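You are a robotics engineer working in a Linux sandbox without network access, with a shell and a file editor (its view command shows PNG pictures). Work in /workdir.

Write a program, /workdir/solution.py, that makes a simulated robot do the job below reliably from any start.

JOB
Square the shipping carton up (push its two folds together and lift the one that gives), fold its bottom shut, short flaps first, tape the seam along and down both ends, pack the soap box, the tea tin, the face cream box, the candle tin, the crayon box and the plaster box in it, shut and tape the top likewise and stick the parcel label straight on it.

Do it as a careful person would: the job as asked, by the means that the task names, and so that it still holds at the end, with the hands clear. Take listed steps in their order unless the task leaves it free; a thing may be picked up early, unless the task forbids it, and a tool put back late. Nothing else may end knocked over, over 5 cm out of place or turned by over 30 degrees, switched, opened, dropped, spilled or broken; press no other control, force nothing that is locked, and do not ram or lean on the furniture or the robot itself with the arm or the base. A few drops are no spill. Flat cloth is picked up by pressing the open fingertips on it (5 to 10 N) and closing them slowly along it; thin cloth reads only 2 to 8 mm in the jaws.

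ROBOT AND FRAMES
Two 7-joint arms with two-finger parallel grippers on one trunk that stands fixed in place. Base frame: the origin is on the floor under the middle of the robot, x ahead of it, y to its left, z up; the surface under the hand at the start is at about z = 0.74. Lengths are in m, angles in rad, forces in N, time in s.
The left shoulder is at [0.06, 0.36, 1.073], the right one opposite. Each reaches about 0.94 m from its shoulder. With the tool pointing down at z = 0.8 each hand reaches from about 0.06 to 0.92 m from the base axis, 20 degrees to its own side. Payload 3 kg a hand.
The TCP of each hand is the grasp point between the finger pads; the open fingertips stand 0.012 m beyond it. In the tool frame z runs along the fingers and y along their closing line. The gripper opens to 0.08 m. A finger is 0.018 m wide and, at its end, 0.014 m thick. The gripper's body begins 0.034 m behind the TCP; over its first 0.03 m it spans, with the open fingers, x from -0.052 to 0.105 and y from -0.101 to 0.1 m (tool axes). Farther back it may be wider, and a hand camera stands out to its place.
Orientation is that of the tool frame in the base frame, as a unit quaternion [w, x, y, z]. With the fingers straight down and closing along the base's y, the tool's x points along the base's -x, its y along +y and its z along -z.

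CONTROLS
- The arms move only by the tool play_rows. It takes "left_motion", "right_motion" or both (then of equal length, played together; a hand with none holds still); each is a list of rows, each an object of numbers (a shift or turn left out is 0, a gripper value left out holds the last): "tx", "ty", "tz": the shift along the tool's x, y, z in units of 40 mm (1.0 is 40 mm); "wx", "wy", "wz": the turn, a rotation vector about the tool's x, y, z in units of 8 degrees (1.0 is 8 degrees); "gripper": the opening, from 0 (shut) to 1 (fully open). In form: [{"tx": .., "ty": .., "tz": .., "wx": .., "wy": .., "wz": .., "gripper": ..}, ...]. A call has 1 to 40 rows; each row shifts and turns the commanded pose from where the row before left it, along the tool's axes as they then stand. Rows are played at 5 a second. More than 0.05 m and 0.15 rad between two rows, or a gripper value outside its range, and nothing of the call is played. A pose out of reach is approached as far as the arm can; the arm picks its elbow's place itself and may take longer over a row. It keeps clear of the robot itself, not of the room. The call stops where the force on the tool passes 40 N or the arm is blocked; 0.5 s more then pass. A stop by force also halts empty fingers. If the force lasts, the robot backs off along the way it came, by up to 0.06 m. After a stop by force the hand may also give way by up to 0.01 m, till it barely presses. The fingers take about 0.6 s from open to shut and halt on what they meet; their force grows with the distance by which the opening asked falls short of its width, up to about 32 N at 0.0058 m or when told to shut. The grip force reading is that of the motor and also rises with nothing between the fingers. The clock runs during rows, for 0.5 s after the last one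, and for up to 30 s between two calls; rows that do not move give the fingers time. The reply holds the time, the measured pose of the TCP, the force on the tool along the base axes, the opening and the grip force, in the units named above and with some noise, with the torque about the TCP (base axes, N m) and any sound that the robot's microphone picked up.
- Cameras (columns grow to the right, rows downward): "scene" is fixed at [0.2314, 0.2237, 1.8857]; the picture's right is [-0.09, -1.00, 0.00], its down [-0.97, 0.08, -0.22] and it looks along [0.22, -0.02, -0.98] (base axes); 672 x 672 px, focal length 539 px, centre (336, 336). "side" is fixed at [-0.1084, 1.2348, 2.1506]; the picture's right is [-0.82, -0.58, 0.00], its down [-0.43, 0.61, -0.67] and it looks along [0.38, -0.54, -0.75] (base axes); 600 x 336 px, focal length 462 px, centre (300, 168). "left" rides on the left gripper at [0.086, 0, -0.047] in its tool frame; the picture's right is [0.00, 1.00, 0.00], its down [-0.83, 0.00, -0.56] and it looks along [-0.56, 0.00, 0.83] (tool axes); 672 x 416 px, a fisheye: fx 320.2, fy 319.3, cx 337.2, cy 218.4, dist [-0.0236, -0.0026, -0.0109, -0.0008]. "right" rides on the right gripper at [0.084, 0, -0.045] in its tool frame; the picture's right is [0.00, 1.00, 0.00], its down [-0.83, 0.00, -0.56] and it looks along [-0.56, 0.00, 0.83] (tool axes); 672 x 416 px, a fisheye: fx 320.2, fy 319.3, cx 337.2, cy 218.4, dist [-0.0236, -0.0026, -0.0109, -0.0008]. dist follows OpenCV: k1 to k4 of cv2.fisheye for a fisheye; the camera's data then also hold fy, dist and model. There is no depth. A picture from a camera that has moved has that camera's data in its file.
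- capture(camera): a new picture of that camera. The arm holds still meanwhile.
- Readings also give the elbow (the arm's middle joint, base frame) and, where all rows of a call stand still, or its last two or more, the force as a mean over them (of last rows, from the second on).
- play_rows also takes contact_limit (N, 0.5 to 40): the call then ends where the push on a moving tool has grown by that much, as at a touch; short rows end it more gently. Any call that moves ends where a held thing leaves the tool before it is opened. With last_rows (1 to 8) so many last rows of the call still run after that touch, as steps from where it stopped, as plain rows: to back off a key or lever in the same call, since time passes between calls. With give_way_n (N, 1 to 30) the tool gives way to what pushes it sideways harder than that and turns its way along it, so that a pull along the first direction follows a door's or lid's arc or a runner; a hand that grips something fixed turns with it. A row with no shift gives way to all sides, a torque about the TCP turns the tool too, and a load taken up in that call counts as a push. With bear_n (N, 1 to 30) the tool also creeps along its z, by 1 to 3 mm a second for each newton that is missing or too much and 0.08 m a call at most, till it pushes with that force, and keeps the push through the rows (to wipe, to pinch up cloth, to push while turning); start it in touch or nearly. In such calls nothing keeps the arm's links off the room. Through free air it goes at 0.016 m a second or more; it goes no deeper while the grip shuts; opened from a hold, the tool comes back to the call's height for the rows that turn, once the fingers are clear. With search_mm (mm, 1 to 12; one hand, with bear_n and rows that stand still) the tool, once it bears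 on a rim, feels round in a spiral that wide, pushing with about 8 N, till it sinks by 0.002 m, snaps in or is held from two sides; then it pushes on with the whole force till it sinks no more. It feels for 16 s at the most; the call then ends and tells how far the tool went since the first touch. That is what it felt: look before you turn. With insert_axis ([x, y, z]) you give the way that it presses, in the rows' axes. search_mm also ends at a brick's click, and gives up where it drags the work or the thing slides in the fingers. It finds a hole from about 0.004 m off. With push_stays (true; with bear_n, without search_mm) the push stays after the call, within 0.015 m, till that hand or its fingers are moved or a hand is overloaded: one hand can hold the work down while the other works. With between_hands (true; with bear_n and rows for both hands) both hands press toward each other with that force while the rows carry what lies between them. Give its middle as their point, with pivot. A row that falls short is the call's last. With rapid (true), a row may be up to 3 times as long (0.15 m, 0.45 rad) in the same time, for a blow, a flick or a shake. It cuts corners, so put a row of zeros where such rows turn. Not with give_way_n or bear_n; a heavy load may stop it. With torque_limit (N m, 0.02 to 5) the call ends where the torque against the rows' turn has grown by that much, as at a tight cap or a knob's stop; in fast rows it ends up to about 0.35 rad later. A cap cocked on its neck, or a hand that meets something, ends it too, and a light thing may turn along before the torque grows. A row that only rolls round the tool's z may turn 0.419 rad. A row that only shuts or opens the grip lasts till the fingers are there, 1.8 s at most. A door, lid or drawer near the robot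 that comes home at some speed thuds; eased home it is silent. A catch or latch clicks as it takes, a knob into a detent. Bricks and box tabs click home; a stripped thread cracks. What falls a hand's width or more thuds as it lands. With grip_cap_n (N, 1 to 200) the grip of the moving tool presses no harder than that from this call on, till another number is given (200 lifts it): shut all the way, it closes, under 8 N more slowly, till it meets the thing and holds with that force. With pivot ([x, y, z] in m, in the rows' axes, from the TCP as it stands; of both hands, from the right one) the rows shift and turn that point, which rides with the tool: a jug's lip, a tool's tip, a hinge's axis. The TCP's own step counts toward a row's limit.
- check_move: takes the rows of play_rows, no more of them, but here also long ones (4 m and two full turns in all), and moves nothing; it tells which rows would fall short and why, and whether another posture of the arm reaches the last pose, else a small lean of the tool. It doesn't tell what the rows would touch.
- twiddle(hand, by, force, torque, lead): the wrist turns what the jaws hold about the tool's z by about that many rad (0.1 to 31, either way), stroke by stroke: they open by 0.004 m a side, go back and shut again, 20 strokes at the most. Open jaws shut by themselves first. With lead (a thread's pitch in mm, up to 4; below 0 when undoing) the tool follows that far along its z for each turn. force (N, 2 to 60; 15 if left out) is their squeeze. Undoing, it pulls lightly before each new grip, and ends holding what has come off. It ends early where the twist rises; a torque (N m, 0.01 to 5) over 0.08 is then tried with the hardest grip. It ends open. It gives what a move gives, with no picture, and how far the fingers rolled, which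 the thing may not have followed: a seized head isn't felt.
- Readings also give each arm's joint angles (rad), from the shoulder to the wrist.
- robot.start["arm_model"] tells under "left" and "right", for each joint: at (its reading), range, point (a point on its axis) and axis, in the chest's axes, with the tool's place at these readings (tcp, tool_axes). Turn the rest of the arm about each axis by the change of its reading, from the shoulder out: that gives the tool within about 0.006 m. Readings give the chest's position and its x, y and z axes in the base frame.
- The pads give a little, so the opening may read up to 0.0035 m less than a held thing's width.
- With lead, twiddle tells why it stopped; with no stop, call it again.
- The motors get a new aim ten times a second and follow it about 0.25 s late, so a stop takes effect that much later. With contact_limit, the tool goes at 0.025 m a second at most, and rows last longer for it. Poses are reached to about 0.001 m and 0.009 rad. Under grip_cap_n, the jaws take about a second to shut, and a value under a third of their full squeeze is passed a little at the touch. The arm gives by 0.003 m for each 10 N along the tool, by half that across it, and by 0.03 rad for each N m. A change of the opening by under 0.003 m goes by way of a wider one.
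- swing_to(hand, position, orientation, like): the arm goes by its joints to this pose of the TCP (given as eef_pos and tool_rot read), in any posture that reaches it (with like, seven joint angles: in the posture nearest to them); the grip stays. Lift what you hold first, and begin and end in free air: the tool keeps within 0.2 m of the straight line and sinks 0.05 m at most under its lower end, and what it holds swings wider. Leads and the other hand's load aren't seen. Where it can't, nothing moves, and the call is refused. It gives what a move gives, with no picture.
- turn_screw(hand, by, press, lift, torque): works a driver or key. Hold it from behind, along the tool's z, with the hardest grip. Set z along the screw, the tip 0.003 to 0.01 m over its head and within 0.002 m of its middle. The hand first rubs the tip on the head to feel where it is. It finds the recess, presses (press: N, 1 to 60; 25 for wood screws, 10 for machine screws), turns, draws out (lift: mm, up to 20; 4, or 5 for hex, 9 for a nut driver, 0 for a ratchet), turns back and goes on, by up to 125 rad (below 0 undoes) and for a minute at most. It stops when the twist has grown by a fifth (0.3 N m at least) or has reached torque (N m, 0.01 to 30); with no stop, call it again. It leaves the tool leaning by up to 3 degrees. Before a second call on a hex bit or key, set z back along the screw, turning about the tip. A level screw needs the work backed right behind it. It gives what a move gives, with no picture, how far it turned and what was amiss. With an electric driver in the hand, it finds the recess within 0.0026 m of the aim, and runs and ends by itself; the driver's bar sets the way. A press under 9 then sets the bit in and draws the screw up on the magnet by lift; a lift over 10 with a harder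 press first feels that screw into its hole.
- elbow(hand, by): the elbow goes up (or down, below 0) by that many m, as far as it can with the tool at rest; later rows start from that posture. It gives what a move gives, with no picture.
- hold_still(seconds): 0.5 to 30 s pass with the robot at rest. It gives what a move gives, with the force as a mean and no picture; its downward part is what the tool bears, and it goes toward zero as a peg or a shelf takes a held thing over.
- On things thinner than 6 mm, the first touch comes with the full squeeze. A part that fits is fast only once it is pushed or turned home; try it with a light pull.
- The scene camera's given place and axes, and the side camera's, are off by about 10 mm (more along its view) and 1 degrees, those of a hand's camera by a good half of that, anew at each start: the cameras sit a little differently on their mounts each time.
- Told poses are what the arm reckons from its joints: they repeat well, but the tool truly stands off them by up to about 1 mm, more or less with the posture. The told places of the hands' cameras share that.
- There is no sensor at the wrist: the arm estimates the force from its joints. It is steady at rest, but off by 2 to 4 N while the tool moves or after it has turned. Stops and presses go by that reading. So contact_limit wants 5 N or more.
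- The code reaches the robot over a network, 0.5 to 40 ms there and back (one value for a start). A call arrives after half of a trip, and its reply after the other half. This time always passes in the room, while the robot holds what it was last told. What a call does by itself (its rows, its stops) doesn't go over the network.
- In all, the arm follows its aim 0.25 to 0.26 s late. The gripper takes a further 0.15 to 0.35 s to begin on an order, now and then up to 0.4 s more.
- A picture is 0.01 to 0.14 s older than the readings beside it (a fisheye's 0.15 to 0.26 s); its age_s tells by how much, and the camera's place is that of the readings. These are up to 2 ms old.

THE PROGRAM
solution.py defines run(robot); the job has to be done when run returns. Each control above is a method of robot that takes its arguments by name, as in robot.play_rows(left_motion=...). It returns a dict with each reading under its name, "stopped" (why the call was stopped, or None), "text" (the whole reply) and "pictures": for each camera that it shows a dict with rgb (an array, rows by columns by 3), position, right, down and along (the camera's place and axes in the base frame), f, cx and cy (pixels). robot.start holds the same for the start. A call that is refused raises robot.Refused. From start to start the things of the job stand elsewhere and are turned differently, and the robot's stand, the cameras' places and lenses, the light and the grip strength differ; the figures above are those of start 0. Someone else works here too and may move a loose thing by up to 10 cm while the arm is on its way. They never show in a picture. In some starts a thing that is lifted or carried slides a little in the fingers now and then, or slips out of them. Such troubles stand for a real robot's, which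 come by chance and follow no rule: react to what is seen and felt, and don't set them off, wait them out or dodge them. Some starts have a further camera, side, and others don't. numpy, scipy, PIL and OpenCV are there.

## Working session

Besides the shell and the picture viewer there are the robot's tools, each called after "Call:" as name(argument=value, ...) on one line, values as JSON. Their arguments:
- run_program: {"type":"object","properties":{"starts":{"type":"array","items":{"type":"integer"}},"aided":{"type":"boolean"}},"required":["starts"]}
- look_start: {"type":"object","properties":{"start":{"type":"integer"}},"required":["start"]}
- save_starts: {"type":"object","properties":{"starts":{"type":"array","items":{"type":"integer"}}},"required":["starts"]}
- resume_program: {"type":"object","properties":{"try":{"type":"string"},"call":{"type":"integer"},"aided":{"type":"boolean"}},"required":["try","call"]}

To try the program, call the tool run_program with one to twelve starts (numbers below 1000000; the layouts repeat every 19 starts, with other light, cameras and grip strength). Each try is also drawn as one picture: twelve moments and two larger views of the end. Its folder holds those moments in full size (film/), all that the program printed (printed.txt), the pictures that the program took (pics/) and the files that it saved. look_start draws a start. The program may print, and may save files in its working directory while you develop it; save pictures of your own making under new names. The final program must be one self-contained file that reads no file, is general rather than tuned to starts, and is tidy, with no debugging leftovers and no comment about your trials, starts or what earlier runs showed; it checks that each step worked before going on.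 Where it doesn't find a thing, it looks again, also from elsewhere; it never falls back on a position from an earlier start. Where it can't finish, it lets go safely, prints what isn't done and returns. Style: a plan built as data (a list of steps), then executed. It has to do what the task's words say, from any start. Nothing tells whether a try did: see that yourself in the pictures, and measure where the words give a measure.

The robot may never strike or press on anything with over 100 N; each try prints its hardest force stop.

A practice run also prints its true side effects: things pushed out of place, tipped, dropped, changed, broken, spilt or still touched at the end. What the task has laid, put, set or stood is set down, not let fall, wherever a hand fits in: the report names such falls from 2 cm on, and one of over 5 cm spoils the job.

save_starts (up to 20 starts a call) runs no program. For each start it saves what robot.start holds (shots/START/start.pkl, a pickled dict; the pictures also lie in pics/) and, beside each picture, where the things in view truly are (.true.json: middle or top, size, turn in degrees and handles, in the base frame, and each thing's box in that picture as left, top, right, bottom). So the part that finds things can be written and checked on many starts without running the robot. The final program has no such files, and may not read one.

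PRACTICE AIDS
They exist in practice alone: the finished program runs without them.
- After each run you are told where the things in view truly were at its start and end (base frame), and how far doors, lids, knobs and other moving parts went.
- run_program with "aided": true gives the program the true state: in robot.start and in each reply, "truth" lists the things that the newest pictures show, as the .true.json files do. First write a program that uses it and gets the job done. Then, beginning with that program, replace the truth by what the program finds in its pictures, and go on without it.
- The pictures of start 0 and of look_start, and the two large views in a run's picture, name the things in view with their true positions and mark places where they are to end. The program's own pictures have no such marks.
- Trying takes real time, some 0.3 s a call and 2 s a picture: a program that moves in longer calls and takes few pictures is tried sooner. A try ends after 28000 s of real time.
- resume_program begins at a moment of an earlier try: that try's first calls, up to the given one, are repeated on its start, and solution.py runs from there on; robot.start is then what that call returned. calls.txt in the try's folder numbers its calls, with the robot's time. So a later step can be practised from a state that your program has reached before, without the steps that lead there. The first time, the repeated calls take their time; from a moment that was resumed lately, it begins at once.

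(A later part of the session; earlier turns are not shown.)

Call:
run_program(starts=[38,39,40,41], aided=true)

```text
start 38: the program ran to its end; ended at 979 s after 566 calls; force stops 0; side effects: parcel label is still touched; picture: runs/063_start38/film.png
truly, at the start (base frame, m): shipping carton middle [0.477, 0.24, 0.742], turned -110.0 degrees; soap box middle [0.54, 0.597, 0.758], turned 8.0 degrees; shipping carton inside top [0.435, 0.255, 0.828], turned -110.0 degrees; tea tin middle [0.64, 0.606, 0.765], turned 25.0 degrees; face cream box middle [0.739, 0.616, 0.765], turned 1.0 degrees; candle tin middle [0.548, 0.511, 0.761], turned -30.0 degrees; crayon box middle [0.648, 0.521, 0.754], turned 3.0 degrees; plaster box middle [0.747, 0.53, 0.757], turned 9.0 degrees; parcel label middle [0.479, -0.321, 0.815], turned -106.0 degrees; shipping carton back wall middle [0.419, 0.08, 0.752], turned to 178.0 degrees (shut 90.0, open 0.0); shipping carton back top flap middle [0.508, 0.048, 0.752], turned to 0.0 degrees (shut 90.0, open 0.0); shipping carton back bottom flap middle [0.331, 0.111, 0.752], turned to 0.0 degrees (shut 90.0, open 0.0); blue tape gun middle [0.472, -0.166, 0.769], turned 3.0 degrees; shipping carton left bottom flap middle [0.404, 0.303, 0.749], turned to 0.0 degrees (shut 90.0, open 0.0); picking tray middle [0.644, 0.564, 0.747], turned 5.0 degrees; shipping carton front top flap middle [0.565, 0.208, 0.742], turned to 0.0 degrees (shut 90.0, open 0.0)
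truly, at the end (base frame, m): shipping carton middle [0.351, 0.221, 0.792], turned 14.0 degrees; soap box middle [0.464, 0.122, 0.761], turned 103.0 degrees; shipping carton inside top [0.373, 0.137, 0.748], turned 14.0 degrees; tea tin middle [0.446, 0.197, 0.768], turned 33.0 degrees; face cream box middle [0.282, 0.153, 0.768], turned 0.0 degrees; candle tin middle [0.362, 0.171, 0.76], turned -31.0 degrees; crayon box middle [0.296, 0.077, 0.757], turned -76.0 degrees; plaster box middle [0.383, 0.096, 0.756], turned -75.0 degrees; parcel label middle [0.413, -0.414, 1.083], turned 45.0 degrees; shipping carton front top flap middle [0.362, 0.179, 0.843], turned to 90.2 degrees (shut 90.0, open 0.0); shipping carton right top flap middle [0.45, 0.156, 0.839], turned to 89.9 degrees (shut 90.0, open 0.0); shipping carton left top flap middle [0.297, 0.118, 0.839], turned to 89.9 degrees (shut 90.0, open 0.0); shipping carton back top flap middle [0.385, 0.095, 0.843], turned to 90.1 degrees (shut 90.0, open 0.0); shipping carton right wall middle [0.492, 0.167, 0.792], turned to 89.3 degrees (shut 90.0, open 0.0); shipping carton front bottom flap middle [0.362, 0.179, 0.742], turned to 90.0 degrees (shut 90.0, open 0.0); shipping carton left wall middle [0.256, 0.107, 0.792], turned to 89.3 degrees (shut 90.0, open 0.0)
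truly, parts that move: shipping carton back wall turns from 90 (shut) to 0 (open) degrees: 178 at the start, 45 to 178 on the way, 90.7 at the end; shipping carton back top flap turns from 90 (shut) to 0 (open) degrees: 0 at the start, -86.4 to 90.3 on the way, 90.1 at the end; shipping carton back bottom flap turns from 90 (shut) to 0 (open) degrees: 0 at the start, -1.4 to 90.3 on the way, 90 at the end; shipping carton left bottom flap turns from 90 (shut) to 0 (open) degrees: 0 at the start, 0 to 123 on the way, 89.7 at the end; shipping carton front top flap turns from 90 (shut) to 0 (open) degrees: 0 at the start, -87 to 90.3 on the way, 90.2 at the end; shipping carton left wall turns from 90 (shut) to 0 (open) degrees: 2 at the start, 2 to 135.1 on the way, 89.3 at the end; shipping carton front bottom flap turns from 90 (shut) to 0 (open) degrees: 0 at the start, -1.4 to 90.3 on the way, 90 at the end; shipping carton right wall turns from 90 (shut) to 0 (open) degrees: 2 at the start, 2 to 89.8 on the way, 89.3 at the end
trouble 33 #517 take_label:2081>locate:1456 the label is not to be seen
trouble 33 #537 take_label:2058>locate:1453 the right arm finds no clear way
trouble 33 #550 take_label:2058>locate:1453 the right arm finds no clear way
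trouble 33 #563 take_label:2058>locate:1453 the right arm finds no clear way
flaws [] left 4

start 39: the program ran to its end; ended at 937 s after 574 calls; force stops 4, the hardest at 40 N; side effects: parcel label is still touched; picture: runs/063_start39/film.png
truly, at the start (base frame, m): shipping carton middle [0.385, 0.177, 0.742], turned -75.0 degrees; soap box middle [0.531, 0.447, 0.758], turned 127.0 degrees; shipping carton inside top [0.342, 0.165, 0.828], turned -75.0 degrees; tea tin middle [0.475, 0.53, 0.765], turned 144.0 degrees; face cream box middle [0.418, 0.612, 0.765], turned 120.0 degrees; candle tin middle [0.602, 0.496, 0.761], turned 89.0 degrees; crayon box middle [0.545, 0.578, 0.754], turned 122.0 degrees; plaster box middle [0.489, 0.661, 0.757], turned 128.0 degrees; parcel label middle [0.494, -0.325, 0.815], turned -91.0 degrees; picking tray middle [0.51, 0.554, 0.747], turned 124.0 degrees; shipping carton back top flap middle [0.52, 0.038, 0.752], turned to 0.0 degrees (shut 90.0, open 0.0); shipping carton back wall middle [0.43, 0.013, 0.752], turned to 178.0 degrees (shut 90.0, open 0.0); blue tape gun middle [0.462, -0.17, 0.769], turned 5.0 degrees; carton leaflet middle [0.802, 0.221, 0.873], turned -88.0 degrees; shipping carton front top flap middle [0.475, 0.202, 0.742], turned to 0.0 degrees (shut 90.0, open 0.0); shipping carton left top flap middle [0.462, 0.234, 0.749], turned to 0.0 degrees (shut 90.0, open 0.0)
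truly, at the end (base frame, m): shipping carton middle [0.355, 0.231, 0.792], turned 13.0 degrees; soap box middle [0.469, 0.131, 0.761], turned 101.0 degrees; shipping carton inside top [0.375, 0.147, 0.748], turned 13.0 degrees; tea tin middle [0.452, 0.21, 0.768], turned 153.0 degrees; face cream box middle [0.282, 0.167, 0.768], turned 89.0 degrees; candle tin middle [0.366, 0.186, 0.76], turned 87.0 degrees; crayon box middle [0.302, 0.092, 0.757], turned 103.0 degrees; plaster box middle [0.383, 0.111, 0.756], turned 102.0 degrees; parcel label middle [0.489, -0.326, 0.831], turned -92.0 degrees; label feeder middle [0.513, -0.326, 0.777], turned -91.0 degrees; blue tape gun middle [0.454, -0.168, 0.769], turned 5.0 degrees; shipping carton left top flap middle [0.3, 0.129, 0.839], turned to 89.9 degrees (shut 90.0, open 0.0); shipping carton front top flap middle [0.365, 0.189, 0.843], turned to 90.2 degrees (shut 90.0, open 0.0); shipping carton back wall middle [0.398, 0.063, 0.792], turned to 90.9 degrees (shut 90.0, open 0.0); shipping carton left wall middle [0.258, 0.118, 0.792], turned to 89.1 degrees (shut 90.0, open 0.0); shipping carton back top flap middle [0.388, 0.105, 0.843], turned to 90.1 degrees (shut 90.0, open 0.0)
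truly, parts that move: shipping carton back top flap turns from 90 (shut) to 0 (open) degrees: 0 at the start, -86.8 to 90.3 on the way, 90.1 at the end; shipping carton back wall turns from 90 (shut) to 0 (open) degrees: 178 at the start, 45 to 178 on the way, 90.9 at the end; shipping carton front top flap turns from 90 (shut) to 0 (open) degrees: 0 at the start, -87.4 to 90.3 on the way, 90.2 at the end; shipping carton left top flap turns from 90 (shut) to 0 (open) degrees: 0 at the start, -90.5 to 116.1 on the way, 89.9 at the end; shipping carton back bottom flap turns from 90 (shut) to 0 (open) degrees: 0 at the start, -1.4 to 90.3 on the way, 90 at the end; shipping carton left wall turns from 90 (shut) to 0 (open) degrees: 2 at the start, 2 to 135 on the way, 89.1 at the end; shipping carton right top flap turns from 90 (shut) to 0 (open) degrees: -0 at the start, -91.3 to 119.4 on the way, 89.9 at the end; shipping carton left bottom flap turns from 90 (shut) to 0 (open) degrees: 0 at the start, 0 to 127.8 on the way, 89.7 at the end
trouble 2 #38 square:1619>go:479 stopped in row 11 (left hand): the force on the tool passed its limit 
trouble 18 #278 pack:2044>stow:2000 the tea tin is not between the fingers
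trouble 33 #561 take_label:2081>locate:1456 the label is not to be seen
flaws [] left 4

start 40: the program ran to its end; ended at 788 s after 498 calls; force stops 0; side effects: parcel back top is still touched; parcel front top is still touched; picture: runs/063_start40/film.png
truly, at the start (base frame, m): shipping carton middle [0.635, 0.011, 0.742], turned -85.0 degrees; soap box middle [0.483, 0.234, 0.758], turned 100.0 degrees; shipping carton inside top [0.591, 0.006, 0.828], turned -85.0 degrees; tea tin middle [0.471, 0.333, 0.765], turned 117.0 degrees; face cream box middle [0.459, 0.432, 0.765], turned 93.0 degrees; candle tin middle [0.568, 0.244, 0.761], turned 62.0 degrees; crayon box middle [0.557, 0.343, 0.754], turned 95.0 degrees; plaster box middle [0.545, 0.443, 0.757], turned 101.0 degrees; parcel label middle [0.625, -0.524, 0.815], turned -88.0 degrees; shipping carton back bottom flap middle [0.558, -0.167, 0.752], turned to 0.0 degrees (shut 90.0, open 0.0); picking tray middle [0.514, 0.338, 0.747], turned 97.0 degrees; shipping carton back wall middle [0.651, -0.159, 0.752], turned to 178.0 degrees (shut 90.0, open 0.0); shipping carton front bottom flap middle [0.542, 0.002, 0.742], turned to 0.0 degrees (shut 90.0, open 0.0); shipping carton left bottom flap middle [0.542, 0.037, 0.749], turned to 0.0 degrees (shut 90.0, open 0.0); shipping carton left wall middle [0.632, 0.046, 0.749], turned to 2.0 degrees (shut 90.0, open 0.0); shipping carton back top flap middle [0.745, -0.15, 0.752], turned to 0.0 degrees (shut 90.0, open 0.0)
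truly, at the end (base frame, m): shipping carton middle [0.545, 0.11, 0.792], turned -5.0 degrees; soap box middle [0.62, -0.025, 0.761], turned 80.0 degrees; shipping carton inside top [0.537, 0.024, 0.748], turned -5.0 degrees; tea tin middle [0.629, 0.057, 0.768], turned 125.0 degrees; face cream box middle [0.454, 0.071, 0.768], turned 72.0 degrees; candle tin middle [0.541, 0.061, 0.76], turned -68.0 degrees; crayon box middle [0.448, -0.012, 0.757], turned 91.0 degrees; plaster box middle [0.535, -0.017, 0.756], turned 85.0 degrees; parcel label middle [0.625, -0.524, 0.815], turned -88.0 degrees; shipping carton left top flap middle [0.46, 0.032, 0.839], turned to 90.0 degrees (shut 90.0, open 0.0); shipping carton front top flap middle [0.541, 0.067, 0.843], turned to 90.3 degrees (shut 90.0, open 0.0); shipping carton back top flap middle [0.536, -0.02, 0.843], turned to 90.3 degrees (shut 90.0, open 0.0); shipping carton left wall middle [0.417, 0.035, 0.792], turned to 88.9 degrees (shut 90.0, open 0.0); shipping carton left bottom flap middle [0.46, 0.032, 0.745], turned to 89.7 degrees (shut 90.0, open 0.0); shipping carton back wall middle [0.532, -0.063, 0.792], turned to 91.1 degrees (shut 90.0, open 0.0); shipping carton front bottom flap middle [0.541, 0.067, 0.742], turned to 90.0 degrees (shut 90.0, open 0.0)
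truly, parts that move: shipping carton back bottom flap turns from 90 (shut) to 0 (open) degrees: 0 at the start, -1.4 to 90.3 on the way, 90 at the end; shipping carton back wall turns from 90 (shut) to 0 (open) degrees: 178 at the start, 45 to 178 on the way, 91.1 at the end; shipping carton front bottom flap turns from 90 (shut) to 0 (open) degrees: 0 at the start, -2.3 to 90.3 on the way, 90 at the end; shipping carton left bottom flap turns from 90 (shut) to 0 (open) degrees: 0 at the start, 0 to 124 on the way, 89.7 at the end; shipping carton left wall turns from 90 (shut) to 0 (open) degrees: 2 at the start, 2 to 135 on the way, 88.9 at the end; shipping carton back top flap turns from 90 (shut) to 0 (open) degrees: 0 at the start, -86.9 to 90.3 on the way, 90.3 at the end; shipping carton left top flap turns from 90 (shut) to 0 (open) degrees: 0 at the start, -90.2 to 115.4 on the way, 90 at the end; shipping carton front top flap turns from 90 (shut) to 0 (open) degrees: 0 at the start, -86.2 to 90.3 on the way, 90.3 at the end
trouble 11 #124 return_gun:1913>lower_gun:1856 stopped in row 19 (right hand): the held thing left the tool; the comm
trouble 20 #271 pack:2044>stow:2000 the candle tin is not between the fingers
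trouble 28 #431 take_gun:1824>locate:1456 the tape gun is not to be seen
trouble 28 #453 take_gun:1824>locate:1456 the tape gun is not to be seen
trouble 28 #475 take_gun:1824>locate:1456 the tape gun is not to be seen
trouble 28 #497 take_gun:1824>locate:1456 the tape gun is not to be seen
flaws [] left 9

start 41: the program ran to its end; ended at 899 s after 550 calls; force stops 1, the hardest at 40 N; side effects: none; picture: runs/063_start41/film.png
truly, at the start (base frame, m): shipping carton middle [0.599, 0.059, 0.742], turned -82.0 degrees; soap box middle [0.561, 0.328, 0.758], turned 59.0 degrees; shipping carton inside top [0.555, 0.052, 0.828], turned -82.0 degrees; tea tin middle [0.617, 0.41, 0.765], turned 76.0 degrees; face cream box middle [0.674, 0.493, 0.765], turned 52.0 degrees; candle tin middle [0.632, 0.279, 0.761], turned 21.0 degrees; crayon box middle [0.689, 0.362, 0.754], turned 54.0 degrees; plaster box middle [0.745, 0.444, 0.757], turned 60.0 degrees; parcel label middle [0.691, -0.481, 0.815], turned -80.0 degrees; picking tray middle [0.653, 0.386, 0.747], turned 56.0 degrees; shipping carton back bottom flap middle [0.53, -0.123, 0.752], turned to 0.0 degrees (shut 90.0, open 0.0); shipping carton front bottom flap middle [0.506, 0.045, 0.742], turned to 0.0 degrees (shut 90.0, open 0.0); shipping carton left bottom flap middle [0.505, 0.081, 0.749], turned to 0.0 degrees (shut 90.0, open 0.0); shipping carton left wall middle [0.594, 0.093, 0.749], turned to 2.0 degrees (shut 90.0, open 0.0); shipping carton back wall middle [0.623, -0.11, 0.752], turned to 178.0 degrees (shut 90.0, open 0.0); shipping carton left top flap middle [0.683, 0.106, 0.749], turned to 0.0 degrees (shut 90.0, open 0.0)
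truly, at the end (base frame, m): shipping carton middle [0.576, 0.121, 0.792], turned -7.0 degrees; soap box middle [0.646, -0.019, 0.761], turned 75.0 degrees; shipping carton inside top [0.566, 0.035, 0.748], turned -7.0 degrees; tea tin middle [0.657, 0.062, 0.768], turned 90.0 degrees; face cream box middle [0.483, 0.089, 0.768], turned 67.0 degrees; candle tin middle [0.57, 0.073, 0.76], turned 119.0 degrees; crayon box middle [0.474, 0.007, 0.757], turned 85.0 degrees; plaster box middle [0.561, -0.003, 0.756], turned 83.0 degrees; parcel label middle [0.588, -0.509, 0.74], turned -73.0 degrees; shipping carton front top flap middle [0.571, 0.078, 0.843], turned to 90.2 degrees (shut 90.0, open 0.0); shipping carton left top flap middle [0.488, 0.044, 0.839], turned to 89.9 degrees (shut 90.0, open 0.0); shipping carton back top flap middle [0.562, -0.009, 0.843], turned to 90.1 degrees (shut 90.0, open 0.0); shipping carton left wall middle [0.445, 0.048, 0.792], turned to 89.6 degrees (shut 90.0, open 0.0); shipping carton right top flap middle [0.644, 0.025, 0.839], turned to 89.9 degrees (shut 90.0, open 0.0); shipping carton left bottom flap middle [0.488, 0.044, 0.745], turned to 89.7 degrees (shut 90.0, open 0.0); shipping carton front bottom flap middle [0.571, 0.078, 0.742], turned to 90.0 degrees (shut 90.0, open 0.0)
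truly, parts that move: shipping carton back bottom flap turns from 90 (shut) to 0 (open) degrees: 0 at the start, -1.1 to 90.3 on the way, 90 at the end; shipping carton front bottom flap turns from 90 (shut) to 0 (open) degrees: 0 at the start, -2.1 to 90.3 on the way, 90 at the end; shipping carton left bottom flap turns from 90 (shut) to 0 (open) degrees: 0 at the start, 0 to 125 on the way, 89.7 at the end; shipping carton left wall turns from 90 (shut) to 0 (open) degrees: 2 at the start, 2 to 135 on the way, 89.6 at the end; shipping carton back wall turns from 90 (shut) to 0 (open) degrees: 178 at the start, 45 to 178 on the way, 90.4 at the end; shipping carton left top flap turns from 90 (shut) to 0 (open) degrees: 0 at the start, -89.7 to 113.4 on the way, 89.9 at the end; shipping carton front top flap turns from 90 (shut) to 0 (open) degrees: 0 at the start, -86.7 to 90.3 on the way, 90.2 at the end; shipping carton back top flap turns from 90 (shut) to 0 (open) degrees: 0 at the start, -85.9 to 90.3 on the way, 90.1 at the end
trouble 17 #208 pack:2044>stow:2002 stopped in row 3 (left hand): the held thing left the tool; the comman
trouble 33 #507 take_label:2081>locate:1456 the label is not to be seen
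trouble 33 #532 take_label:2075>go:479 stopped in row 7 (right hand): the held thing left the tool; the comma
trouble 33 #549 take_label:2058>locate:1453 the right arm finds no clear way
flaws [] left 4
```

```bash
cd /workdir; dev/sum 063; dev/lg 063_start38 33 33 | head -40; cat dev/data.py; cat src/d_find.py
```

```text
--- 063_start38
0: LABEL (.478,-.323,-16) err [-1. -2.] 0
2: WAY right .40 0
12: TAPE [] 0000158988999999 888989988889 8977787877730000
17: #246 play1 t=471.6 L(.407,.117,.767) F(-2,-1,3) o47.8 | STOP stopped in row 1 (left hand): the force on the tool changed by as much as was asked; the commanded pose now li
18: #271 play1 t=508.4 L(.395,.173,.782) F(0,0,-0) o48.5 | STOP stopped in row 1 (left hand): the force on the tool changed by as much as was asked; the commanded pose now li
19: #296 play1 t=546.1 L(.344,.162,.784) F(0,0,1) o47.8 | STOP stopped in row 1 (left hand): the force on the tool changed by as much as was asked; the commanded pose now li
21: #347 play1 t=615.5 L(.353,.104,.763) F(-0,-2,0) o44.3 | candle@l=67,24,-7 STOP stopped in row 1 (left hand): the force on the tool changed by as much as was asked; the commanded pose now
32: TAPE [] 0000113333445567 988899988887 9997877888988967
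33: LABEL (.479,-.323,-16) err [-0. -2.] 0
33: LABEL False truth (.373,.093,14)
33: LABEL False truth (.373,.093,14)
33: LABEL False truth (.373,.093,14)
33: LABEL False truth (.373,.093,14)
33: LABEL False truth (.462,-.331,45)
33: LABEL False truth (.413,-.415,-46)
33: WAY right 1.18 0
33: LABEL False truth (.462,-.330,45)
33: LABEL False truth (.413,-.415,-45)
33: WAY right 1.18 0
33: LABEL False truth (.462,-.329,45)
33: LABEL False truth (.413,-.414,-45)
33: WAY right 1.18 0
H I .86 .49 1.07 .46 .72 .75 F 1q.49 0q.52 0q.68 1q.46 1q.81 1q.76
--- 063_start39
0: LABEL (.494,-.324,-1) err [-0. 1.] 0
2: WAY right .34 0
2: #38 play15 t=66.0 L(.452,.342,.754) F(-0,1,0) o30.1 R(.552,-.040,.767) F(4,-1,-2) o79.6 | STOP stopped in row 11 (left hand) at 40 N
2: #40 play1 t=67.2 L(.452,.342,.754) F(-2,0,-2) o40.0 | STOP stopped in row 1 (left hand) at 40 N
2: WAY right .40 0
2: CARTON (.442,.176,-75) sk 2 [0 0 0 0] moved [24. 0.] err [-1. 2.] 0 -1 0
12: TAPE [] 0001578888899999 999999999999 8877877787740000
17: #260 play1 t=476.7 L(.409,.121,.768) F(1,-0,1) o47.7 | STOP stopped in row 1 (left hand): the force on the tool changed by as much as was asked; the commanded pose now li
18: #276 play1 t=496.1 L(.479,.523,.801) F(-1,0,2) o63.7 | teati=514,523,765,143,0 STOP stopped in row 1 (left hand): the force on the tool changed by as much as was asked; the commanded pos
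18: #331 play1 t=566.4 L(.397,.181,.780) F(0,1,2) o48.8 | STOP stopped in row 1 (left hand): the force on the tool changed by as much as was asked; the commanded pose now li
19: #356 play1 t=600.5 L(.346,.168,.783) F(-0,0,2) o47.7 | STOP stopped in row 1 (left hand): the force on the tool changed by as much as was asked; the commanded pose now li
21: #402 play1 t=659.9 L(.356,.111,.769) F(-1,-1,-1) o44.3 | candle@l=69,27,-1 STOP stopped in row 1 (left hand): the force on the tool changed by as much as was asked; the commanded pose no
22: #429 play1 t=697.1 L(.383,.115,.762) F(0,-2,0) o42.5 | candle@l=70,0,-3 STOP stopped in row 1 (left hand): the force on the tool changed by as much as was asked; the commanded pose now l
32: TAPE [] 1111112223333445 999999999988 9887787878988877
33: LABEL (.494,-.324,-1) err [0. 1.] 0
33: LABEL False truth (.381,.103,13)
33: LABEL False truth (.381,.103,13)
33: LABEL False truth (.381,.103,13)
33: LABEL False truth (.381,.103,13)
33: #566 play5 t=929.4 R(.445,-.323,.845) F(-4,-0,4) o.2 | parcel@r=-1,29,44 STOP stopped in row 5 (right hand) at 40 N
33: #569 play1 t=932.3 R(.445,-.323,.878) F(-1,-4,-1) o.0 | parcel@r=-1,15,51 STOP stopped in row 1 (right hand): the held thing left the tool; the commanded pose is now the measured one
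33: #574 play5 t=937.1 R(.444,-.324,.833) F(-0,-4,4) o.0 | parcel@r=-1,33,31 STOP stopped in row 5 (right hand) at 40 N
H I .81 .00 .41 .99 .46 .69 .70 F 1q.59 20q.12 1q.45 1q.64 1q.40 0q.65 0q.57
--- 063_start40
0: LABEL (.625,-.524,2) err [-0. -0.] 0
2: CARTON (.551,-.006,-93) sk 2 [0 0 0 0] moved [22. 1.] err [-1. 1.] 0 -1 0
11: #123 play20 t=253.8 R(.564,-.372,.971) F(3,0,-1) o.0 | bluet=496,-435,758,0,90 heard: thud STOP stopped in row 19 (right hand): the held thing left the tool; the commanded pose is now th
12: TAPE [] 0000024444444444 999999999999 0688887887877200
17: #203 play1 t=382.6 L(.555,-.006,.767) F(3,-0,4) o47.8 | STOP stopped in row 1 (left hand): the force on the tool changed by as much as was asked; the commanded pose now li
18: #228 play1 t=416.1 L(.561,.049,.781) F(-0,-1,1) o48.5 | STOP stopped in row 1 (left hand): the force on the tool changed by as much as was asked; the commanded pose now li
19: #253 play1 t=449.8 L(.510,.054,.782) F(0,-3,1) o47.8 | STOP stopped in row 1 (left hand): the force on the tool changed by as much as was asked; the commanded pose now li
21: #343 play1 t=567.4 L(.504,-.002,.763) F(-2,2,2) o44.4 | candle@l=65,28,-7 STOP stopped in row 1 (left hand): the force on the tool changed by as much as was asked; the commanded pose now
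22: #368 play1 t=601.9 L(.533,-.008,.762) F(-1,2,0) o42.7 | candle@l=69,-1,-3 STOP stopped in row 1 (left hand): the force on the tool changed by as much as was asked; the commanded pose now
28: GUN False
28: GUN False
28: GUN False
28: GUN False
28: GUN False
28: GUN False
28: GUN False
28: GUN False
28: GUN False
28: GUN False
28: GUN False
28: GUN False
28: GUN False
28: GUN False
28: GUN False
28: GUN False
H I .86 .47 .93 .00 .45 .63 .73 F 1q.47 0q.53 0q.65 8q.13 1q.50 1q.54 2q.61
--- 063_start41
0: LABEL (.692,-.483,10) err [ 1. -2.] 0
2: CARTON (.510,.012,-80) sk 3 [0 0 0 0] moved [21. 0.] err [1. 0.] 0 0 0
11: #131 play3 t=260.5 R(.586,-.332,.781) F(0,-1,-3) o21.8 M.1 | bluet@r=16,0,12,18,12 STOP stopped in row 3 (right hand): the force on the tool changed by as much as was asked; the commande
12: TAPE [] 0000233334444444 999999999999 8977778877860000
17: #207 play13 t=379.4 L(.565,.333,.903) F(-1,-1,0) o.0 | STOP stopped in row 3 (left hand): the held thing left the tool; the commanded pose is now the measured one
17: #260 play1 t=450.3 L(.582,-.002,.764) F(1,-1,0) o48.6 | STOP stopped in row 1 (left hand): the force on the tool changed by as much as was asked; the commanded pose now li
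18: #285 play1 t=483.6 L(.590,.059,.780) F(-2,1,-1) o48.9 | STOP stopped in row 1 (left hand): the force on the tool changed by as much as was asked; the commanded pose now li
19: #310 play1 t=517.5 L(.537,.065,.783) F(2,1,1) o47.7 | STOP stopped in row 1 (left hand): the force on the tool changed by as much as was asked; the commanded pose now li
21: #356 play1 t=580.3 L(.530,.007,.763) F(-1,2,1) o44.5 | candle@l=69,27,-7 STOP stopped in row 1 (left hand): the force on the tool changed by as much as was asked; the commanded pose now 
32: TAPE [] 4443433444444455 999999999988 7897888778889997
33: LABEL (.691,-.481,10) err [-0. -0.] 0
33: LABEL False truth (.553,-.009,-7)
33: LABEL False truth (.553,-.010,-7)
33: LABEL False truth (.553,-.009,-7)
33: LABEL False truth (.553,-.009,-7)
33: #513 play5 t=839.4 R(.641,-.491,.847) F(-3,2,-0) o.3 | parcel@r=-0,30,47 STOP stopped in row 5 (right hand) at 40 N
33: LABEL (.683,-.486,11) err [ 0. -1.] 0
33: #531 play9 t=870.3 R(.597,-.502,.867) F(-2,3,-0) o.0 | parcel=634,-495,795,-73,105 STOP stopped in row 7 (right hand): the held thing left the tool; the commanded pose is now the measure
33: LABEL False truth (.588,-.509,17)
33: WAY right .26 0
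33: LABEL False truth (.588,-.509,17)
33: WAY right 1.33 0
H I .00 .84 .50 1.06 .46 .60 .75 F 1q.66 3q.67 2q.47 0q.60 1q.58 0q.77 2q.73
--- 063_start38
== 33 take the label (call 490,cpu 128,08:29)
 #491 play13 t=860.5 L(.366,.293,1.054) F(-0,2,0) o79.6 R(.470,-.315,.967) F(-4,-2,-2) o35.8 | 
LABEL (.479,-.323,-16) err [-0. -2.] 0
 #494 play39 t=870.3 R(.391,-.297,.888) F(4,2,1) o35.8 | 
 #495 play2 t=872.0 R(.392,-.298,.828) F(3,3,1) o35.8 | 
 #496 play3 t=873.9 R(.429,-.309,.828) F(4,2,-0) o35.8 | 
 #497 play1 t=875.2 R(.430,-.309,.834) F(2,1,17) o4.9 | parcel@r=2,33,42 
 #498 play9 t=877.6 R(.362,-.288,.897) F(5,2,-0) o.2 | parcel@r=2,-11,55 label=495,-326,777,-106,0 
 #499 play2 t=879.3 R(.362,-.288,.958) F(4,3,-0) o.2 | parcel@r=2,-7,55 
WAY right .04 swings 1 [-.6 -.8 .8 2.9 -2.3 -.3 -1.8] [ .5 -.1 .5 2.5 -1.1 .5 -2.9]
 #500 play1 t=880.2 R(.362,-.288,.998) F(4,2,1) o.2 | 
 #501 swin t=881.5 R(.407,-.158,1.040) F(4,0,0) o.2 | 
 #502 swin t=883.0 R(.412,-.051,1.077) F(5,-2,0) o.2 | 
 #503 swin t=885.0 R(.333,.081,1.041) F(4,0,1) o.2 | 
 #504 play1 t=885.9 R(.333,.081,1.000) F(4,0,1) o.2 | 
 #505 play4 t=887.2 L(.378,.155,1.096) F(-1,1,0) o79.6 | 
 #506 play4 t=888.6 R(.333,.081,.921) F(3,2,1) o.2 | parcel@r=2,8,56 
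LABEL False truth (.373,.093,14)
 #509 play5 t=891.3 L(.296,.179,1.231) F(1,-1,-1) o79.6 | 
LABEL False truth (.373,.093,14)
 #512 play4 t=893.9 L(.337,.263,1.204) F(0,1,1) o79.6 | 
LABEL False truth (.373,.093,14)
 #515 play6 t=896.9 L(.187,.204,1.170) F(-0,0,-0) o79.6 | 
LABEL False truth (.373,.093,14)
TROUBLE take_label:2081>locate:1456
Trouble in the step 'take the label': the label is not to be seen
 #519 play9 t=900.5 R(.430,-.309,.878) F(5,3,2) o.2 | parcel@r=3,-26,42 
 #520 play5 t=902.1 R(.424,-.306,.837) F(-12,6,32) o3.4 | parcel@r=2,-14,6 
 #521 play1 t=904.5 R(.427,-.307,.843) F(4,2,0) o36.2 | parcel=422,-303,804,-106,145 
 #522 play4 t=905.9 R(.392,-.297,.828) F(5,3,1) o36.2 | parcel=412,-300,779,-105,46 
 #523 play1 t=907.0 R(.392,-.297,.828) F(4,2,1) o50.2 | parcel=410,-299,776,-105,42 
 #524 play13 t=911.3 L(.187,.205,1.170) F(0,-1,-0) o79.6 R(.392,-.297,1.028) F(4,2,1) o50.2 | parcel=404,-301,964,-107,59 
WAY right .05 swings 1 [-.7 -.8 .8 2.7 -2.4 -.5 -1.8] [ .4 -.6 .6 2.7 .6 .7 -.5]
 #525 play10 t=914.2 L(.367,.293,1.054) F(-0,1,2) o79.6 | 
 #526 play1 t=915.1 R(.392,-.297,1.068) F(4,2,0) o50.2 | parcel=402,-301,1003,-108,61 
 #527 swin t=920.0 R(.292,-.004,1.094) F(3,-2,1) o50.2 | parcel=328,6,1042,10,79 
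 #528 play1 t=920.7 R(.292,-.004,1.054) F(2,0,3) o50.2 | parcel=326,3,1002,-9,79 
CARTON (.370,.138,14) sk -2 [90 90 90 90] moved [5. 1.] err [-3. 1.] 0 -1 0
== 33 take the label (call 531,cpu 132,08:31)
"""recorded views with truth"""
exec(open('/workdir/dev/load.py').read())
import json, os
from PIL import Image
exec(open('/workdir/dev/aid.py').read().split('def record(')[0])
def shots(pattern, kind=None):
    for d in sorted(glob.glob('/workdir/runs/' + pattern)):
        if not os.path.exists(d + '/shots.pkl'): continue
        pics = [p for p in sorted(glob.glob(d + '/pics/*.png'), key=lambda p: int(os.path.basename(p).split('_')[0])) if '/000_' not in p]
        S = pickle.load(open(d + '/shots.pkl', 'rb'))
        ok = lambda o: all(v[1] + o <= len(pics) and v[0] in pics[v[1] - 1 + o] and norm(json.load(open(pics[v[1] - 1 + o][:-3] + 'json'))['position'] - v[2][:3, 3]) < .025 for s in S for v in s['views'])
        off = next((o for o in (0, 1, 2) if ok(o)), None)
        if off is None: continue
        for k, s in enumerate(S):
            if kind and s['kind'] != kind: continue
            s['name'] = f"{os.path.basename(d).replace('start', '')}:{k} step {s['step']}"; s['files'] = [pics[v[1] - 1 + off] for v in s['views']]
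            yield s
def views_of(s):
    out = []
    for (hand, n, frame, balls), f in zip(s['views'], s['files']):
        assert hand in f
        p = json.load(open(f[:-3] + 'json')); p['rgb'] = np.asarray(Image.open(f).convert('RGB'))
        v = View(p, hand, balls); v.rgb = p['rgb']; out.append(v.correct(inv(v.frame) @ frame, s['wood']))
    return out
def draw(view, *sets, gamma=.7, scale=1):
    im = np.ascontiguousarray(np.uint8(255 * (view.rgb / 255) ** gamma)); im = cv2.resize(im, None, fx=scale, fy=scale, interpolation=cv2.INTER_CUBIC)
    for (pieces, solids), col in zip(sets, ((0, 255, 0), (255, 0, 0), (0, 0, 255))):
        for p in view.pixels(pieces.mean(1)[view.sees(pieces.mean(1), solids)]): cv2.circle(im, tuple(np.int32(np.rint((p + .5) * scale - .5))), 0 if scale == 1 else 1, col, -1)
    return im
def save(ims, cols=2, name='m'):
    ims = ims + [ims[0] * 0] * (-len(ims) % cols)
    Image.fromarray(np.vstack([np.hstack(ims[i:i + cols]) for i in range(0, len(ims), cols)])).save(f'/workdir/pics/{name}.png')


def around(frame, reach):
    return {"low": frame[:2, 3] - reach, "high": frame[:2, 3] + reach}


def table_area(table):
    return {"low": apply(table, (-0.03, -TABLE_WIDTH, 0))[:2], "high": apply(table, (TABLE_DEPTH, 0.02, 0))[:2]}


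def find_table(top):
    """The frame at the table's near left corner."""
    wood = top.colour("wood")

    def rise(profile):
        return np.convolve(profile, [1] * 8 + [-1] * 8, "same")

    ahead = rise(wood[np.abs(top.ys) < 0.4].mean(0))[top.xs < 0.6]
    aside = rise(wood[:, np.abs(top.xs - 0.6) < 0.15].mean(1))
    sides = np.interp(top.ys - TABLE_WIDTH, top.ys, aside) - aside
    return shift(top.xs[ahead.argmax()], top.ys[np.where(top.ys > 0.35, sides, 0).argmax()], TABLE)


def find_tray(views, places):
    middle = pose(np.mean([place[:3, 3] for place in places], axis=0))
    inner, outer = oblong(-0.16, -0.095, 0.16, 0.095), oblong(-0.18, -0.115, 0.18, 0.115)
    frame, _ = TopView(views, TRAY_FLOOR, **around(middle, 0.22)).find_patches(
        [("wood", -3, inner), ("wood", 2, outer), ("grey", 0.5, inner), *((item.colour, 4, inner) for item in ITEMS)],
        range(0, 180, 4))
    return frame


def find_leaflet(top):
    """The middle of the leaflet's foot, with x pointing under it."""
    frame, score = top.find_patches([("grey", 1, oblong(0, -0.21, 0.02, 0.21)),
                                     ("white", 0.5, oblong(0, -0.21, 0.15, 0.21)),
                                     ("wood", 1, oblong(-0.02, -0.21, 0, 0.21))], range(-30, 31, 2))
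    return frame if score > 1.5 else None


GUN_EDGES = np.concatenate([outline(disc(ROLL, ROLL_RADIUS)), outline(disc(ROLL, CORE_RADIUS)),
                            *(line((-0.06, y, z), (0.055, y, z), 0.003)
                              for y in (-0.011, 0.011) for z in (-0.017, 0.017)),
                            line((-0.06, -0.011, 0.017), (-0.06, 0.011, 0.017), 0.002)])
GUN_SOLIDS = [Box(pose(), (-0.06, -0.011, -0.017), (0.06, 0.011, 0.017)),
              Box(pose(ROLL), (-0.04, -0.04, -0.048), (0.04, 0.04, 0))]


def find_gun(views, **area):
    top = TopView(views, GUN_HEIGHT + 0.02, **area)
    frame, score = top.find_patches([("blue", 1, disc(ROLL, CORE_RADIUS)), ("orange", 2, disc(ROLL, ROLL_RADIUS)),
                                     ("orange", -1, disc(ROLL, CORE_RADIUS)),
                                     ("blue", 1, oblong(-0.06, -0.011, 0.06, 0.011))], range(0, 360, 4))
    if score < 1.6:
        return None
    frame[2, 3] = GUN_HEIGHT
    return fit_frame(views, frame, GUN_EDGES, GUN_SOLIDS)[0]


def find_label(views, z=FEEDER_TOP, **area):
    """The label's middle, with x along it and pointing away from the robot."""
    a, b = LABEL_LENGTH / 2, LABEL_WIDTH / 2
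    paper, surroundings = oblong(-a, -b, a, b), oblong(-a - 0.014, -b - 0.014, a + 0.014, b + 0.014)
    feeder = [("dark", 0.5, oblong(-0.03, y, 0.08, y + 0.016)) for y in (-0.058, 0.042) if z == FEEDER_TOP]
    frame, score = TopView(views, z, **area).find_patches(
        [("white", 2, paper), ("white", -1.7, surroundings), *feeder], range(-90, 90, 6))
    frame, quality = fit_frame(views, frame, outline(paper, 0.003), reach=0.008)
    return frame if score > (1.2 if feeder else 0.45) and quality > 0.3 else None


def flat_edges():
    """The flat carton from above, in the frame of the long wall that lies on the table."""
    left, joint, right = -LENGTH / 2, WIDTH - LENGTH / 2, WIDTH + LENGTH / 2
    pieces = []
    for flaps, a, b, z in ((SHORT, left, joint, 0.007), (LONG, joint, right, FLAT_TOP)):
        crease = HEIGHT / 2 + flaps.height
        edge = crease + flaps.length
        pieces += [line((a, y, z), (b, y, FLAT_TOP)) for y in (-edge, -crease, crease, edge)]
        pieces += [line((a, -edge, z), (a, edge, z)), line((b, -edge, FLAT_TOP), (b, edge, FLAT_TOP))]
    return np.concatenate(pieces)


def find_flat(views, **area):
    frame = TopView(views, TABLE + 0.011, cell=0.003, **area).find_edges(flat_edges(), range(0, 360, 2))[0]
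    frame[2, 3] = TABLE
    frame, quality = fit_frame(views, frame, flat_edges(), reach=0.008, angle=2.5)
    return frame if quality > 0.2 else None


def flap_edges(panel, step, crease, end):
    """A flap's two sides and, if asked for, its crease and its free end."""
    frame, half, length = panel
    faces = [oblong(-half, 0, half, length, z) for z in ((-CARD / 2, CARD / 2) if step < 0.02 else (0,))]
    return np.concatenate([apply(frame @ turn(X, 90), line(corners[k - 1], corners[k], step))
                           for corners in faces for k, shows in enumerate((True, crease, True, end)) if shows])


def carton_edges(carton, step):
    """The flaps' outlines and the walls' corners; a crease shows only once it is bent."""
    panels = list(carton.panels())
    flaps = zip(panels[1::3] + panels[2::3], [*carton.upper, *carton.lower], [carton.taped] * 4 + [False] * 4)
    return np.concatenate([flap_edges(panel, step, abs(angle) > 15, not taped) for panel, angle, taped in flaps]
                          + [apply(frame, line((x, 0, 0), (x, 0, length), step))
                             for frame, half, length in panels[::3] for x in (-half, half)])


def fit_carton(views, carton, spans, step, rounds):
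    def moved(x, y, yaw, skew=carton.skew):
        frame = pose(carton.frame[:3, 3] + (x, y, 0), turn(Z, yaw)[:3, :3] @ carton.frame[:3, :3])
        return carton._replace(frame=frame, skew=skew)

    def model(*values):
        return carton_edges(moved(*values), step), moved(*values).boxes()

    values, quality = fit(views, model, (0, 0, 0, carton.skew)[:len(spans)], spans, rounds)
    return moved(*values), quality


def fit_flaps(views, carton):
    """The angle of each upper flap at which most of its outline shows."""
    upper = list(carton.upper)

    def support(k, angle):
        trial = carton._replace(upper=upper[:k] + [angle] + upper[k + 1:])
        pieces = flap_edges(list(trial.panels())[3 * k + 1], 0.008, False, angle < 88 or not carton.taped)
        edges = np.concatenate([view.along(pieces[view.sees(pieces.mean(1), trial.boxes())]) for view in views])
        return (edges.sum() + 4) / (len(edges) + 20) - min(abs(angle - carton.upper[k]) / 200, 0.17)

    for k in (2, 3, 0, 1):
        if k < 2 and min(upper[2:]) > 70:
            return carton._replace(upper=(90,) * 4)
        upper[k] = max(range(-90, 91, 2), key=lambda angle: support(k, angle))
    return carton._replace(upper=upper, taped=False)


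def search_carton(views, guess):
    """The carton within 0.12 m of the guess, and how well it fits."""
    offsets = itertools.product(sweep(-0.1, 0.1, 0.05), repeat=2)
    rough = [fit_carton(views, guess._replace(frame=shift(*by) @ guess.frame), (0.03, 0.03, 12), 0.025, (1,))
             for by in offsets]
    carton, _ = max((fit_carton(views, start, (0.012, 0.012, 4, 8), 0.012, (1, 0.4))
                     for start, _ in sorted(rough, key=quality_of)[-3:]), key=quality_of)
    if carton.frame[2, 2] > 0.5:
        carton = fit_flaps(views, carton)
    return fit_carton(views, carton, (0.004, 0.004, 1.5, 2), 0.008, (1, 0.35, 0.12))


def find_carton(views, *guesses):
    return max((None, 0.33), *(search_carton(views, guess) for guess in guesses), key=quality_of)[0]


def tape_contrast(views, carton, x, z, outward):
    """How much warmer in colour a spot of the carton's middle line is, on both sides of it, than the card."""
    points = apply(carton.frame, [(x, y, z) for y in (-0.006, 0.006, -0.065, -0.055, 0.055, 0.065)])
    warmths = [sample(cv2.blur(view.light, (3, 3)), view.pixels(points)) @ (2, -1, -1) for view in views
               if view.sees(points).all() and unit(view.eye - points[0]) @ carton.frame[:3, :3] @ outward > 0.1]
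    return max((min(warmth[:2]) - np.median(warmth[2:]) for warmth in warmths), default=np.nan)


def untaped(views, carton):
    """The names of the parts of the upper seam that are seen to be bare."""
    end = LENGTH / 2 + CARD
    parts = {"seam": [(x, CARD / 2, Z) for x in sweep(-0.11, 0.11, 0.02)],
             "near end": [(-end, z, -X) for z in sweep(-0.01, -0.026, 0.004)],
             "far end": [(end, z, X) for z in sweep(-0.01, -0.026, 0.004)]}
    return [name for name, spots in parts.items()
            if sum(tape_contrast(views, carton, *spot) < 0.15 for spot in spots) > 1]


def item_edges(item):
    a, b, height = vec(*item.size) * (0.5, 0.5, 1)
    if item.shape == "lying tin":
        return np.concatenate([outline(apply(turn(X, 90), disc(vec(0, a, z), a))) for z in (-b, b)])
    foot = disc(vec(0, 0, 0), a) if item.shape == "tin" else oblong(-a, -b, a, b)
    uprights = [line(corner, corner + height * Z) for corner in foot if item.shape == "box"]
    return np.concatenate([outline(foot), outline(foot + height * Z), *uprights])


def fit_item(item, views, place, reach=0.01):
    half = vec(*item.size) / 2
    core = half * {"box": 1, "tin": (0.8, 0.8, 1), "lying tin": (0.8, 1, 0.8)}[item.shape]
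    place, quality = fit_frame(views, place, item_edges(item), [Box(shift(z=half[2]), -core, core)], reach, 10)
    return item._replace(place=place), quality


def find_item(restings, views, **area):
    """The item in its place: on the patch of its colour, and on the side, that its edges fit best."""
    fits = [(None, 0.4)]
    for item in restings:
        length, width, height = item.size
        top = TopView(views, TRAY_FLOOR + height / 2, cell=0.002, **area)
        mask = cv2.morphologyEx(np.uint8(top.colour(item.colour) > 0.5), cv2.MORPH_CLOSE, np.ones((3, 3)))
        for contour in cv2.findContours(mask, cv2.RETR_EXTERNAL, cv2.CHAIN_APPROX_SIMPLE)[0]:
            hull = cv2.moments(cv2.convexHull(contour))
            if 0.45 * length * width < hull["m00"] * top.cell ** 2 < 3.5 * math.prod(sorted(item.size)[1:]):
                x, y = area["low"] + vec(hull["m10"], hull["m01"]) / hull["m00"] * top.cell
                fits += [fit_item(item, views, level(x, y, TRAY_FLOOR, yaw)) for yaw in range(0, item.turns().step, 18)]
    return max(fits, key=quality_of)[0]


def share_inside(item, views, carton):
    """How much of the item's colour shows inside the carton, as a share of the item's top."""
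    top = TopView(views, FLOOR + item.size[2], cell=0.002, **around(carton.frame, 0.16))
    inside = (np.abs(apply(inv(carton.frame), top.points)[..., :2]) < (LENGTH / 2, WIDTH / 2)).all(-1)
    return top.colour(item.colour)[inside].sum() * top.cell ** 2 / (item.size[0] * item.size[1])
```

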